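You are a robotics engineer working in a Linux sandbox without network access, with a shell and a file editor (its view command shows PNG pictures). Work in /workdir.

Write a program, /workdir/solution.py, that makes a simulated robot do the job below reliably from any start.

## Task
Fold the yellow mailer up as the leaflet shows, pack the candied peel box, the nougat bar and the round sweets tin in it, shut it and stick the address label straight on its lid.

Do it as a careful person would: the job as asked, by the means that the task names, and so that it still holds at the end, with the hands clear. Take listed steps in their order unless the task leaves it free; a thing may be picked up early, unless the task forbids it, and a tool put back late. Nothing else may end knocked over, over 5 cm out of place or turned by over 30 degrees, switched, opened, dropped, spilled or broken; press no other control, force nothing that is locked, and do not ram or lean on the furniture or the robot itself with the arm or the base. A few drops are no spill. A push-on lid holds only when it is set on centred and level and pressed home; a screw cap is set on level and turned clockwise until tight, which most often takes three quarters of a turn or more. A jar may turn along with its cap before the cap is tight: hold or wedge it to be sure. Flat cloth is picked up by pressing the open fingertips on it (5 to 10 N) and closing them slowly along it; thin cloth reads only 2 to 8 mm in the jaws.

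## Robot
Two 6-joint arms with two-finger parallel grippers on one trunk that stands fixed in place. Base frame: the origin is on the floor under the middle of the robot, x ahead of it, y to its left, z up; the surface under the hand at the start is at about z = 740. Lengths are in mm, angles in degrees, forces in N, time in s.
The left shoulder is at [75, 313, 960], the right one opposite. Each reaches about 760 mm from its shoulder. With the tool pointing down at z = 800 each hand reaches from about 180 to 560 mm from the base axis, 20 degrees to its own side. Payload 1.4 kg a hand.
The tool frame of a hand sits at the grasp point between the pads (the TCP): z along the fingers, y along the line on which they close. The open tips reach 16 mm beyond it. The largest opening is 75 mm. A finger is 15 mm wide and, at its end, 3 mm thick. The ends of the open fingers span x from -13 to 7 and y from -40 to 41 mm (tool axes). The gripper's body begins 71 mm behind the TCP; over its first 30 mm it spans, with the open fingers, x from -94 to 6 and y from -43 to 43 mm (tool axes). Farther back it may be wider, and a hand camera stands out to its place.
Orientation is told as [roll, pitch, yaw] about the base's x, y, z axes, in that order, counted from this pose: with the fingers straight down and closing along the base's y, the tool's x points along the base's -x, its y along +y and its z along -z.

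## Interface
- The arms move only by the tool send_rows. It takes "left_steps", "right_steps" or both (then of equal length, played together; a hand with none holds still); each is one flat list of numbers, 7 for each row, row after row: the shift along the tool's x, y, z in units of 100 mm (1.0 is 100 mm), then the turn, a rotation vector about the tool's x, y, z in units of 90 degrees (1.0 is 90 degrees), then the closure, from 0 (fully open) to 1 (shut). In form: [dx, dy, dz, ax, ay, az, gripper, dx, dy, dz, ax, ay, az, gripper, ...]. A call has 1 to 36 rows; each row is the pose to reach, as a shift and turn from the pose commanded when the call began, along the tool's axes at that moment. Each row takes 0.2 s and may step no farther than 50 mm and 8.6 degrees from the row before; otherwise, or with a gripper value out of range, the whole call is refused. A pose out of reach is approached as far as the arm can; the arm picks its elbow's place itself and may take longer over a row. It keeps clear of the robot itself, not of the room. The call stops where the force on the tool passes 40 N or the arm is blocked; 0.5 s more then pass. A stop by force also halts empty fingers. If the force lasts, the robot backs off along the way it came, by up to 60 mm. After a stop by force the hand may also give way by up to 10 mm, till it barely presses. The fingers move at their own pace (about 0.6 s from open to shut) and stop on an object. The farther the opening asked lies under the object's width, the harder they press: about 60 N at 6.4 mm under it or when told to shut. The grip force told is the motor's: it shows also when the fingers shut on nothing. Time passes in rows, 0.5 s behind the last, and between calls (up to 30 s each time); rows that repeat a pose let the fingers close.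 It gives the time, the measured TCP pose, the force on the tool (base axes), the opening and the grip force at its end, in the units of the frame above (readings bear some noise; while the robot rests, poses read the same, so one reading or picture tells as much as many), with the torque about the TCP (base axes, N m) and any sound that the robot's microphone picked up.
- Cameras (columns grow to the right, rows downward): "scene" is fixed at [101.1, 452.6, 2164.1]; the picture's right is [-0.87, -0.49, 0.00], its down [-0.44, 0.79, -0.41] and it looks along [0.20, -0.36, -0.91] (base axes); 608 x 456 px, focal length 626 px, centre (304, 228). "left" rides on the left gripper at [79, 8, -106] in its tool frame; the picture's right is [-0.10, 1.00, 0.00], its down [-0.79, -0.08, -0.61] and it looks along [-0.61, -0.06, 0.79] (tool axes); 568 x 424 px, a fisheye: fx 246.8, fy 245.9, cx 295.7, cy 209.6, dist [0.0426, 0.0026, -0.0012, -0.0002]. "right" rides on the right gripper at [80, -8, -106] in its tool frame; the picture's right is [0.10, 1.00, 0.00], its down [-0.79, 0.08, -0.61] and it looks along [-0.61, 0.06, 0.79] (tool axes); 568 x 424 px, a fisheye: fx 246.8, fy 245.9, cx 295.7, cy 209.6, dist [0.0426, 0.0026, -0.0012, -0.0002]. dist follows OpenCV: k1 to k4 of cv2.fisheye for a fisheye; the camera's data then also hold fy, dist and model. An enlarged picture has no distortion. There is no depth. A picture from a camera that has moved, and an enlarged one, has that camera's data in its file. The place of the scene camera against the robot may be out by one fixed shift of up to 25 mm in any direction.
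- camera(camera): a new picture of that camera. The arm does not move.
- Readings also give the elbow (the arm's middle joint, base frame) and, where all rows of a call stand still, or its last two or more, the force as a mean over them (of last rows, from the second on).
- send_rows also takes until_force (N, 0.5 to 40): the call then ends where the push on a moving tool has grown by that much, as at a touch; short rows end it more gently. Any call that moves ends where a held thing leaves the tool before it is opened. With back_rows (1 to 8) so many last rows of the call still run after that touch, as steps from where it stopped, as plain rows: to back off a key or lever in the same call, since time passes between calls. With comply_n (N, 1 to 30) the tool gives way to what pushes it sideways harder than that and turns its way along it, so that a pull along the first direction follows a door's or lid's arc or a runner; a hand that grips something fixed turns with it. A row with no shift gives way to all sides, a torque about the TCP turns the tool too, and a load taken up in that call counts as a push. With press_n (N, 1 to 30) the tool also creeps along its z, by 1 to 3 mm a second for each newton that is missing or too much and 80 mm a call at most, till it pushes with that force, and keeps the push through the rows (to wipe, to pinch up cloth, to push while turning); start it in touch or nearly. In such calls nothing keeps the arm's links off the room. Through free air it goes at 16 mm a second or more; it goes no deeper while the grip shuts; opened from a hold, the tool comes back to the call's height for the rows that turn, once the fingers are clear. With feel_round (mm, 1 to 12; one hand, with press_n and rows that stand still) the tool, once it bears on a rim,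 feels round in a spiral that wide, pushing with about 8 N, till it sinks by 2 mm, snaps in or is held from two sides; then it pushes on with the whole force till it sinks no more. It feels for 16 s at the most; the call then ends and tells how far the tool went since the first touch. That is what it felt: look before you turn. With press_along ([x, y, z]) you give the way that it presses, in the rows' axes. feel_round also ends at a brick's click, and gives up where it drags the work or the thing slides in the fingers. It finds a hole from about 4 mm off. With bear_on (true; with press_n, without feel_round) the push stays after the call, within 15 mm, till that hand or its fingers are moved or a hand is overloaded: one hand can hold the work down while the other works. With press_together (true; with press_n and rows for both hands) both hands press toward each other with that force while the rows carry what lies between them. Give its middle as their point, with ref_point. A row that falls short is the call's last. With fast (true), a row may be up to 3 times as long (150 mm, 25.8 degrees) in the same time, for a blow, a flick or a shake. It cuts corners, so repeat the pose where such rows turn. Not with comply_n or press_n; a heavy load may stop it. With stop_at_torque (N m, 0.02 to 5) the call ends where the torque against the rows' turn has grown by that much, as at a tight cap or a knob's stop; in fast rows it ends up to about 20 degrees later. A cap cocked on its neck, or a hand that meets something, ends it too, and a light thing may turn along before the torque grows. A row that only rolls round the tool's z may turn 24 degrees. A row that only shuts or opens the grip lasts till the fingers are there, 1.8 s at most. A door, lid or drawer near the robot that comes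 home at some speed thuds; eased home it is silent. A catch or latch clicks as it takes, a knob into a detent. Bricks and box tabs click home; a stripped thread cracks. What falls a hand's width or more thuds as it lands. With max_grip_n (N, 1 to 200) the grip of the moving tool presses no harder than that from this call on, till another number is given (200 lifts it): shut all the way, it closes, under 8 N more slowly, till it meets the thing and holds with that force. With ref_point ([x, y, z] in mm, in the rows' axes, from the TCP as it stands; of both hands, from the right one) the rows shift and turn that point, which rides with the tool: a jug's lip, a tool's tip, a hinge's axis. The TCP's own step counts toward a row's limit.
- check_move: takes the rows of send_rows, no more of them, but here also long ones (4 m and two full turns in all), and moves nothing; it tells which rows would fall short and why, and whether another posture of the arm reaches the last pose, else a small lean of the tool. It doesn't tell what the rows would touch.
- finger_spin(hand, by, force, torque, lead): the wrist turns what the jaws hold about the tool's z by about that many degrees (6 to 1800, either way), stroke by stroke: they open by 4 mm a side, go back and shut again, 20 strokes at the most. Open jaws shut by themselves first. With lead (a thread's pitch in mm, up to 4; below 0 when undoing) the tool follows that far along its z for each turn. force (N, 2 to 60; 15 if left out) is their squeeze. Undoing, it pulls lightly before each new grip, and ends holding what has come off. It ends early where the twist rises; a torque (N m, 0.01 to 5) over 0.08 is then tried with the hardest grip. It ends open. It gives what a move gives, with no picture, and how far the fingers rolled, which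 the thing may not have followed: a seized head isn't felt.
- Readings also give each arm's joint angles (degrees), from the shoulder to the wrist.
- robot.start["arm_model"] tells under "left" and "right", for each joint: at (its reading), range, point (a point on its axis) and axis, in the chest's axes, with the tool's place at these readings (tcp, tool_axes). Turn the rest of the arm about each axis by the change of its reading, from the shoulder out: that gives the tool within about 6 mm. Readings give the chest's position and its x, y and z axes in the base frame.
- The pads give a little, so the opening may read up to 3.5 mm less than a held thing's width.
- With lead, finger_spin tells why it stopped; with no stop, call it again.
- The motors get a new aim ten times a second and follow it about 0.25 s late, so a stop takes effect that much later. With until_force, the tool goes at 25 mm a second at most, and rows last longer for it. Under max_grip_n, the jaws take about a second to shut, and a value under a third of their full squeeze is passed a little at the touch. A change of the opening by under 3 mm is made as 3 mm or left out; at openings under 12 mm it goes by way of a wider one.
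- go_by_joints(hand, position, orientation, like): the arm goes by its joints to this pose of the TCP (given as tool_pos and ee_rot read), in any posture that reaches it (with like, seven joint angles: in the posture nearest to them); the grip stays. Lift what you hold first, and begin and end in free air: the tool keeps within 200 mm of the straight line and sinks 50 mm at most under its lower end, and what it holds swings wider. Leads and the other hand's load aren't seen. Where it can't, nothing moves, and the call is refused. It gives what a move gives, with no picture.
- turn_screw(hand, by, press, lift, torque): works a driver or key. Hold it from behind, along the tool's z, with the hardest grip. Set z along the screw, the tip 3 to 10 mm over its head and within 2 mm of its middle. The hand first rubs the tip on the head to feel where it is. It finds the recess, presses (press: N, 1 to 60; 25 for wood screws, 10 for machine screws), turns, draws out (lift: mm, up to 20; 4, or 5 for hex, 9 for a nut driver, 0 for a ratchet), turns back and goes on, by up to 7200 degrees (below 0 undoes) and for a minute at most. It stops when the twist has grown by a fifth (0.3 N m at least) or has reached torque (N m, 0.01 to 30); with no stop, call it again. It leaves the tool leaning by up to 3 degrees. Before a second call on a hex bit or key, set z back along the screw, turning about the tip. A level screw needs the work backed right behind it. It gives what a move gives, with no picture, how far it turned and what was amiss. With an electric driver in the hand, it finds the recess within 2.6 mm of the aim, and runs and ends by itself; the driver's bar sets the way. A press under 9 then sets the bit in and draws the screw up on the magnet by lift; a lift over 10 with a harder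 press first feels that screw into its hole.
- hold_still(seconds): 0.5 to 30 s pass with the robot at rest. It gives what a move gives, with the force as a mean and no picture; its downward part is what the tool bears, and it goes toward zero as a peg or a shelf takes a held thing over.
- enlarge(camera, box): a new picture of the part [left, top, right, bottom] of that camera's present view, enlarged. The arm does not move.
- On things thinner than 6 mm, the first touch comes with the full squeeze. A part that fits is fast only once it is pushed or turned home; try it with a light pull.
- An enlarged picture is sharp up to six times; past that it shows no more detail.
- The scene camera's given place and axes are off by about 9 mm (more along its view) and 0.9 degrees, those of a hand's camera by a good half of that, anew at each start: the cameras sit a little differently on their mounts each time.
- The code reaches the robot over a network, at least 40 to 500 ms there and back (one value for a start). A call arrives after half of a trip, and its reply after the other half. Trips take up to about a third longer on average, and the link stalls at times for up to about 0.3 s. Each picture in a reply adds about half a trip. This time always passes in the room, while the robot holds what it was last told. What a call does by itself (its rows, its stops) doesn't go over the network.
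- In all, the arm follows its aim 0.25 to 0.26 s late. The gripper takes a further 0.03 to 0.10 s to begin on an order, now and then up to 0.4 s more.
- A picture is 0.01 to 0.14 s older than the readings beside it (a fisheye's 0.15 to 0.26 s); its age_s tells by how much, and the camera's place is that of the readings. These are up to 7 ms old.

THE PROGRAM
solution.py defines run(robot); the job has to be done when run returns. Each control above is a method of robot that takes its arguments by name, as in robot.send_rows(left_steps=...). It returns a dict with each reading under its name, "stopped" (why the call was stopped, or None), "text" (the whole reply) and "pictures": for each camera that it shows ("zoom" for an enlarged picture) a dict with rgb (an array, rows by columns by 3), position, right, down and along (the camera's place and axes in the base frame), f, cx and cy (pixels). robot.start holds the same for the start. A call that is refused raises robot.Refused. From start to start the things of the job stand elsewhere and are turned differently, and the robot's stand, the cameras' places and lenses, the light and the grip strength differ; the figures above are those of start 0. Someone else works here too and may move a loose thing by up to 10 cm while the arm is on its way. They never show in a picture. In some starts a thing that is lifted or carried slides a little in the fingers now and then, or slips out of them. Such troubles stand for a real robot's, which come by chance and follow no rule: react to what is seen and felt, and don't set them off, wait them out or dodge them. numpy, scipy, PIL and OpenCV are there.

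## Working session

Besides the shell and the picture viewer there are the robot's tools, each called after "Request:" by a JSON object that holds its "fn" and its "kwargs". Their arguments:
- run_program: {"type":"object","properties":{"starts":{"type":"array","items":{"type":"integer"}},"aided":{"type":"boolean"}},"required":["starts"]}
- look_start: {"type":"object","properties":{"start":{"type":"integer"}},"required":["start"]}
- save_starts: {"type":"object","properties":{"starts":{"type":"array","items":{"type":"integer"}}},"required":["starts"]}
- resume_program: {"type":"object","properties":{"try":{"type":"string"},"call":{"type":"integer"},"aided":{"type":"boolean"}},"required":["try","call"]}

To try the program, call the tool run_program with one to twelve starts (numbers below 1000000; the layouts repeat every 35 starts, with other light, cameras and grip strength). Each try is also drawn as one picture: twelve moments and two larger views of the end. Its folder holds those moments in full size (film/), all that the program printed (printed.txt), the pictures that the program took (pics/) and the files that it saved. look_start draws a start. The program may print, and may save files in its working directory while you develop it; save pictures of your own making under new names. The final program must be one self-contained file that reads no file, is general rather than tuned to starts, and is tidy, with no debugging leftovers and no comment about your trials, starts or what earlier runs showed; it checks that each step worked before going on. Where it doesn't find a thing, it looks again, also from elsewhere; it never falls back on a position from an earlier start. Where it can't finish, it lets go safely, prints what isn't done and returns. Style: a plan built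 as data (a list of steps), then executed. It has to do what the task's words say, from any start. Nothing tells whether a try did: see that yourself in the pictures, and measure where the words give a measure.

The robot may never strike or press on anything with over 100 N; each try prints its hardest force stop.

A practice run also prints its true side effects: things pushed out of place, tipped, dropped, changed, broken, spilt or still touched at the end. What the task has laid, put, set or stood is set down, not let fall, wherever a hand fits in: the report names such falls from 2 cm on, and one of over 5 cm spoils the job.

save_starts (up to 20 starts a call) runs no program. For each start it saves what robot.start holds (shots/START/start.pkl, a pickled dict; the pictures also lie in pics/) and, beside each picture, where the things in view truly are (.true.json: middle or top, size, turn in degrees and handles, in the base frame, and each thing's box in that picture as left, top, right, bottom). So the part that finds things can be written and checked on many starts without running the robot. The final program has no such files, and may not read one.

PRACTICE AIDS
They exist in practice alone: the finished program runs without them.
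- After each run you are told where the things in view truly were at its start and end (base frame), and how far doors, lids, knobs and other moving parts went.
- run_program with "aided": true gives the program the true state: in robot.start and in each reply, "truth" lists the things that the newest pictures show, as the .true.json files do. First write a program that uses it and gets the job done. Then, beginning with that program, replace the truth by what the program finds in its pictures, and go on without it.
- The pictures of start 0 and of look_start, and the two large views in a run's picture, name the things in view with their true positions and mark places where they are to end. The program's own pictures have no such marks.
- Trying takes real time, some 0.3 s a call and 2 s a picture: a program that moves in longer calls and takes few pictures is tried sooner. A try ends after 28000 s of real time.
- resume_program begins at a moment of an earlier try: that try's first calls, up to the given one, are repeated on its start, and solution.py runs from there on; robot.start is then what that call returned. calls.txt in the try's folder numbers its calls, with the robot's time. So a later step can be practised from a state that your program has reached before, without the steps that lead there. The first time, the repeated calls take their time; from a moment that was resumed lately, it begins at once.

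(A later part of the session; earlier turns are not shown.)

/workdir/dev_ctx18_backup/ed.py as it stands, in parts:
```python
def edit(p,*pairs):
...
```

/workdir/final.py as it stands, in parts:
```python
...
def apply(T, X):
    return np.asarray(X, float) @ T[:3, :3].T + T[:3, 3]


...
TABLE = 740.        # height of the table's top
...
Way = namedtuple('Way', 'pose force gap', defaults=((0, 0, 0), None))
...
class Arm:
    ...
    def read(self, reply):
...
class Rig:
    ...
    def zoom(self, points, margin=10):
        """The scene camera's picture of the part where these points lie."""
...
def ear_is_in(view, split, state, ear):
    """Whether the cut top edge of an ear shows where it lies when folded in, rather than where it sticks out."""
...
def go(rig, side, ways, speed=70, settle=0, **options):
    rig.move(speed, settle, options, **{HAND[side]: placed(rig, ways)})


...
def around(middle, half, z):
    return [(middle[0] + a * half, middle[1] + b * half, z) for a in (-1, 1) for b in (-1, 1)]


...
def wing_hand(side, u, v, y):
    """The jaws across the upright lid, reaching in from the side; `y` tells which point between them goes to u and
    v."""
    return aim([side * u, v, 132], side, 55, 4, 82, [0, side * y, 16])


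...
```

```bash
cd /workdir && sed -n 2000,2260p final.py
```

```text
def calibrate_arms(rig):
    if not survey(rig):
        return False
    park(rig, 1, -1)
    rig.mailer = Mailer(rig.box)
    rig.split = colour_split(rig.zoom(apply(rig.box, BLANK), 14), rig.mailer)
    return True


def measure_room(rig):
    """The room for folding lies between the board under the row of goods and the label's feeder, and from the table's
    edge as far as the flat mailer reaches now."""
    row = np.array([find(rig, thing, -1)[:2, 3] for thing in (TIN, PEEL, NOUGAT)])
    label = find(rig, LABEL, 1)
    park(rig, 1, -1)
    rig.left = row[:, 1].mean() - np.abs(np.linalg.svd(row - row.mean(0))[2][0]) @ BOARD / 2
    rig.right = apply(label, [(u, v, 0) for u in FEEDER[:, 0] for v in FEEDER[:, 1]])[:, 1].max()
    rig.near, rig.far = table_edge(rig.look('scene'), rig.mailer), apply(rig.box, BLANK)[:, 0].max()
    return rig.left - rig.right > 400


def place_blank(rig, left, right, nearest):
    """Have the flat mailer lie square, with this much room to the left and right of its middle."""
    x, low, high = max(min(rig.far - 301, 344), nearest, rig.near + 80), rig.right + right, rig.left - left
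    y = within(within(-10, rig.right + 305, rig.left - 280), low + 10, high - 10)
    for slack in (0, 2, 6, 10, 14):
        state = see(rig)
        if (-7 - slack / 2 < state['x'] - x < 16 + slack
            and low - slack < state['y'] < high + slack and abs(state['y'] - y) < 40
                and abs(state['yaw'] + 90) < 5 + slack / 4):
            return
        slide_blank(rig, flat_pose(x, y, -90))
    raise Trouble('the flat mailer does not slide to its place')


def raise_flap(rig, name, room, *how):
    place_blank(rig, *room)
    held = peel(rig, *how)
    if name == 'B':
        see(rig, B=(12, 8), base=(8, 9))
        return held
    return see(rig, **{name: (15, 16)})[name] > 6 and held


def raise_back_wall(rig):
    side, azimuth = choose_back_wall_hand(rig)
    hold_flap(rig, -side)
    rig.mailer.state['base'] = 0
    see(rig, B=(10, 11))
    fold_back_wall(rig, side, azimuth)
    leave(rig, -side)
    park(rig, 1, -1)
    return see(rig, B=(75, 30), lid=(0, 10))['B'] > 70


def make_room(rig):
    push_away(rig, 400)
    park(rig, 1, -1)
    return see(rig, B=(None, 6), lid=(None, 4))['x'] > 385


def raise_front_wall(rig):
    side = 1 if rig.box[1, 3] > 30 else -1
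    hold_flap(rig, -side)
    fold_front_wall(rig, side, max(rig.mailer.state['F'] - 2, 8))
    leave(rig, -side)
    park(rig, 1, -1)
    if see(rig, F=(60, 30), B=(None, 10))['F'] < 66:
        return False
    rig.mailer.state['F'] = 82
    return True


def pin_base(rig):
    hold_base(rig, 1)
    if np.linalg.norm(rig.arm['right'].lag) < 25:
        return True
    let_go_base(rig, 1)
    see(rig)
    return False


def turn_ear_in(rig, side, end, wall, lean):
    """`lean` is the angle that the ear's wall is left at, and how far off that may be."""
    ear = NAME[side] + wall.lower() + 'e'
    swept = fold_ear(rig, side, end)
    park(rig, side)
    state = see(rig, **{wall: lean, ear: (70, 30)})
    return (swept
            and ear_is_in(rig.zoom(around(apply(rig.box, [side * 90, 0, 0]), 95, TABLE + 60)), rig.split, state, ear))


def straighten_walls(rig):
    set_upright(rig, -1)
    park(rig, -1)
    return see(rig, F=(84, 2), B=(80, 10))['B'] > 71


def lock_first_side(rig):
    roll_side(rig, -1)
    if not lock_wall(rig, -1):
        raise Trouble('the tabs of a side wall did not click into the base')
    rig.mailer.state.update(lO=90, lT=90, lI=90, lfe=90, lbe=90, F=87, B=87)
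    let_go_base(rig, 1)
    see(rig, B=(87, 3))
    drag(rig, -1, flat_pose(400, max(rig.right + 330, 10), -90))
    press_wall(rig, -1, 22, rows=3, lean=4)
    see(rig, B=(87, 3))
    return True


def lock_second_side(rig):
    roll_side(rig, 1)
    if not lock_wall(rig, 1):
        raise Trouble('the tabs of a side wall did not click into the base')
    rig.mailer.state.update(rO=90, rT=90, rI=90, rfe=90, rbe=90, F=90, B=90)
    let_go_wall(rig, 1)
    drag(rig, -1, flat_pose(392, 15, -90))
    let_go_wall(rig, -1)
    return True


def set_lid_upright(rig):
    """A lid that leans over the tray would be in the way of the hand that packs."""
    lean = see(rig, lid=(4, 10), lW=(0, 15), rW=(0, 15))['lid']
    if lean < 0.5:
        return True
    hold_front(rig, 1)
    hold_lid(rig, -1)
    bend_lid_back(rig, -1, lean + 7)
    let_go_lid(rig, -1)
    let_go_front(rig, 1)
    return see(rig, lid=(0, 10))['lid'] < 3


def take_hold(rig, side, hold, release):
    hold(rig, side)
    if has_card(rig, side):
        return True
    release(rig, side)
    see(rig, lid=(0, 8))
    return False


def turn_flap_in(rig, side, fold, flap, angle):
    swept = fold(rig, side)
    park(rig, side)
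    if not swept or sticks_out(rig, flap, angle):
        return False
    rig.mailer.state[flap] = angle
    return True


def give_up_hold(rig, side, release):
    release(rig, side)
    if see(rig, lid=(0, 10), tuck=(72, 8), lW=(None, 15), rW=(None, 15))['x'] < rig.near + 40:
        raise Trouble("the mailer has come too near to the table's edge")
    return True


def close_lid(rig):
    state = rig.mailer.state
    hold_wall_top(rig, 1)
    if state['lid'] < 25:
        tip_lid(rig, -1)
    held = np.linalg.norm(rig.arm['right'].lag) < 25
    if held:
        shut_lid(rig, -1)
        state.update(tuck=90, lW=90, rW=90)
    go(rig, 1, [wall_top_pose(1, 77), moved(wall_top_pose(1, 110), 40)])
    park(rig, 1, -1)
    return (see_lid(rig, 72, 15) if held else see(rig, lid=(32, 4))['lid']) > 60


def latch_lid(rig):
    if rig.mailer.state['lid'] < 87:
        press_lid_home(rig, -1)
        park(rig, -1)
        see_lid(rig, 85, 5)
    return rig.mailer.state['lid'] > 83


PLAN = [
    ('calibrate the arms on the flat mailer', calibrate_arms),
    ('find room for folding', measure_room),
    ('lift the left side flap', raise_flap, 'lI', (256, 246, 330), [-1], (168.5, 0), (1, 0), (0, -1), 8, 15, 2, 45),
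    ('lift the right side flap', raise_flap, 'rI', (218, 281, 330), [1], (168.5, 0), (1, 0), (0, -1), 8, 15, 2, 45),
    ('lift the front wall', raise_flap, 'F', (230, 246, 344), [1, -1], (45, -56), (0, -1), (1, 0), 11, 18, 4, 55),
    ('lift the back wall', raise_flap, 'B', (260, 250, 322), [1, -1], (108, 52), (0, 1), (1, 0), 15, 23, 2, 55),
    ('fold the back wall up', raise_back_wall),
    ('make room at the front wall', make_room),
    ('fold the front wall up', raise_front_wall),
    ('hold the base down', pin_base),
    ('fold the left front ear in', turn_ear_in, -1, -1, 'F', (70, 2)),
    ('fold the left back ear in', turn_ear_in, -1, 1, 'B', (65, 18)),
    ('set the walls upright', straighten_walls),
    ('roll and lock the left side wall', lock_first_side),
    ('fold the right front ear in', turn_ear_in, 1, -1, 'F', (87, 1)),
    ('fold the right back ear in', turn_ear_in, 1, 1, 'B', (87, 3)),
    ('roll and lock the right side wall', lock_second_side),
    ('set the lid upright', set_lid_upright),
    ('pack the round sweets tin', pack, SWEETS_TIN),
    ('pack the candied peel box', pack, PEEL_BOX),
    ('pack the nougat bar', pack, NOUGAT_BAR),
    ('hold the lid upright', take_hold, -1, hold_lid, let_go_lid),
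    ('fold the tuck flap in', turn_flap_in, 1, fold_tuck, 'tuck', 72),
    ("fold the lid's right wing in", turn_flap_in, 1, fold_wing, 'rW', 88),
    ('hold the front wall', take_hold, 1, hold_front, let_go_front),
    ('let go of the lid', give_up_hold, -1, let_go_lid),
    ("fold the lid's left wing in", turn_flap_in, -1, fold_wing, 'lW', 88),
    ('let go of the front wall', give_up_hold, 1, let_go_front),
    ('tuck the lid in', close_lid),
    ('press the lid home', latch_lid),
    ('lay the address label on the lid', stick_label),
    ('press the label down', press_label),
]


def let_go(rig):
    """Ease off, set down what a hand carries, open the jaws and draw the hands clear."""
    for side, hand in HAND.items():
        arm = rig.arm[hand]
        with suppress(Trouble, rig.robot.Refused):
            rig.move(40, 1, **{hand: arm.pose})
            if arm.gap == 0 and arm.width > 25:
                rig.move(25, 0, {'until_force': 12}, **{hand: raised(arm.goal, TABLE + 7 - arm.tip[2])})
            rig.move(40, 3, **{hand: Way(arm.goal, gap=min(arm.width + 50, OPEN) if arm.width > 2 else 14)})
            rig.move(70, **{hand: raised(arm.goal, max(TABLE + 120 - arm.tip[2], 10))})
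        with suppress(Trouble, rig.robot.Refused):
            park(rig, side)


def carry_out(rig, step, args, tries=4):
    """Try a step till it tells that it worked. After trouble, only a step that begins with both hands free can be begun
    anew."""
    free = all(arm.parked for arm in rig.arm.values())
    for left in reversed(range(tries)):
        try:
            if step(rig, *args):
                return
        except (Trouble, rig.robot.Refused):
            if not (free and left):
                raise
            let_go(rig)
            if rig.mailer:
                see(rig)
    raise Trouble(f'it did not work in {tries} tries')


def run(robot):
    rig = Rig(robot)
    for done, (what, step, *args) in enumerate(PLAN):
        try:
            carry_out(rig, step, args)
        except (Trouble, robot.Refused) as why:
            let_go(rig)
            print(f'Could not {what}: {why}.', 'Not done:', '; '.join(what for what, *_ in PLAN[done:]))
            return
    print('The mailer is folded, packed, shut and labelled.')
```

```bash
cd /workdir && grep -n "tabs have jammed" -A2 dev/fold.py; grep -n "slack / 2" -A2 dev/steps.py; grep -n "swept and ear_is_in" -B3 -A2 dev/steps.py; grep -n "for x in values" -B1 -A1 dev/mailer.py; grep -n "(48, 44)" dev/lid.py; cat dev/ed.py
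```

```text
363:        if arm.width > 13 or np.linalg.norm(arm.lag) > 18:      # the tabs have jammed on the base: pinch them from lower down
364-            press_wall(rig, side, 14, arm.width + 10, 3)
365-            press_wall(rig, side, 1, 0, 10, max_grip_n=35)
35:        if (-7 - slack / 2 < state['x'] - x < 16 + slack and low - slack < state['y'] < high + slack and abs(state['y'] - y) < 40
36-                and abs(state['yaw'] + 90) < 5 + slack / 4):
37-            return
92-    swept = fold_ear(rig, side, end)
93-    park(rig, side)
94-    state = see(rig, **{wall: lean, ear: (70, 30)})
95:    return swept and ear_is_in(rig.zoom(around(apply(rig.box, [side * 90, 0, 0]), 95, TABLE + 60)), rig.split, state, ear)
96-
97-
105-                values = self.state.get(name, 0.) + np.linspace(-span, span, 13) / (1 + 2 * k)
106:                scores = [np.sum(small[:m.shape[0], :m.shape[1]] * m) - 6 * ((x - start.get(name, 0.)) / span) ** 2 for x in values
107-                          for m in [self.silhouette(view, {**self.state, name: x}, 0.5)]]
62:    go(rig, side, [Way(wing_hand(side, u, 60, g / 2), gap=g) for u, g in ((48, 44), (80, 48), (125, 48), (185, 48))], 80); note(rig, 'wing off', [arm.hand])
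def edit(p,*pairs):
    p='/workdir/dev/'+p; s=open(p).read()
    for a,b in pairs:
        if isinstance(a,tuple):
            i=s.index(a[0]); j=s.index(a[1],i+1) if a[1] else len(s); s=s[:i]+b+s[j:]
        else:
            assert s.count(a)==1,(p,a,s.count(a)); s=s.replace(a,b)
    open(p,'w').write(s)
```

```bash
cd /workdir && cat > /tmp/e.py <<'EOF'
import sys; sys.path.insert(0,'/workdir/dev')
from ed import edit
edit('fold.py',("        if arm.width > 13 or np.linalg.norm(arm.lag) > 18:      # the tabs have jammed on the base: pinch them from lower down",
 "        if arm.width > 13 or np.linalg.norm(arm.lag) > 18:      # the tabs jam on the base: pinch them from lower down"))
edit('steps.py',("""        if (-7 - slack / 2 < state['x'] - x < 16 + slack and low - slack < state['y'] < high + slack and abs(state['y'] - y) < 40
                and abs(state['yaw'] + 90) < 5 + slack / 4):""",
"""        if (-7 - slack / 2 < state['x'] - x < 16 + slack and low - slack < state['y'] < high + slack
                and abs(state['y'] - y) < 40 and abs(state['yaw'] + 90) < 5 + slack / 4):"""),
("""    return swept and ear_is_in(rig.zoom(around(apply(rig.box, [side * 90, 0, 0]), 95, TABLE + 60)), rig.split, state, ear)""",
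"""    corners = around(apply(rig.box, [side * 90, 0, 0]), 95, TABLE + 60)
    return swept and ear_is_in(rig.zoom(corners), rig.split, state, ear)"""))
edit('mailer.py',("""span) ** 2 for x in values
                          for m in [self""","""span) ** 2
                          for x in values for m in [self"""))
edit('lid.py',("""    go(rig, side, [Way(wing_hand(side, u, 60, g / 2), gap=g) for u, g in ((48, 44), (80, 48), (125, 48), (185, 48))], 80)""",
"""    away = ((48, 44), (80, 48), (125, 48), (185, 48))
    go(rig, side, [Way(wing_hand(side, u, 60, g / 2), gap=g) for u, g in away], 80)"""))
EOF
python3 /tmp/e.py && python3 dev/build.py && python3 -c "import ast;ast.parse(open('final.py').read())" && cp final.py solution.py && cp final.py /tmp/final_097.py && python3 -c "
import final; print(len(final.PLAN))"; grep -n "open(\|pickle\|print(" solution.py
```

```text
lines 2255 long 0 twice set()
unused []
unknown set()
32
2253:            print(f'Could not {what}: {why}.', 'Not done:', '; '.join(what for what, *_ in PLAN[done:]))
2255:    print('The mailer is folded, packed, shut and labelled.')
```

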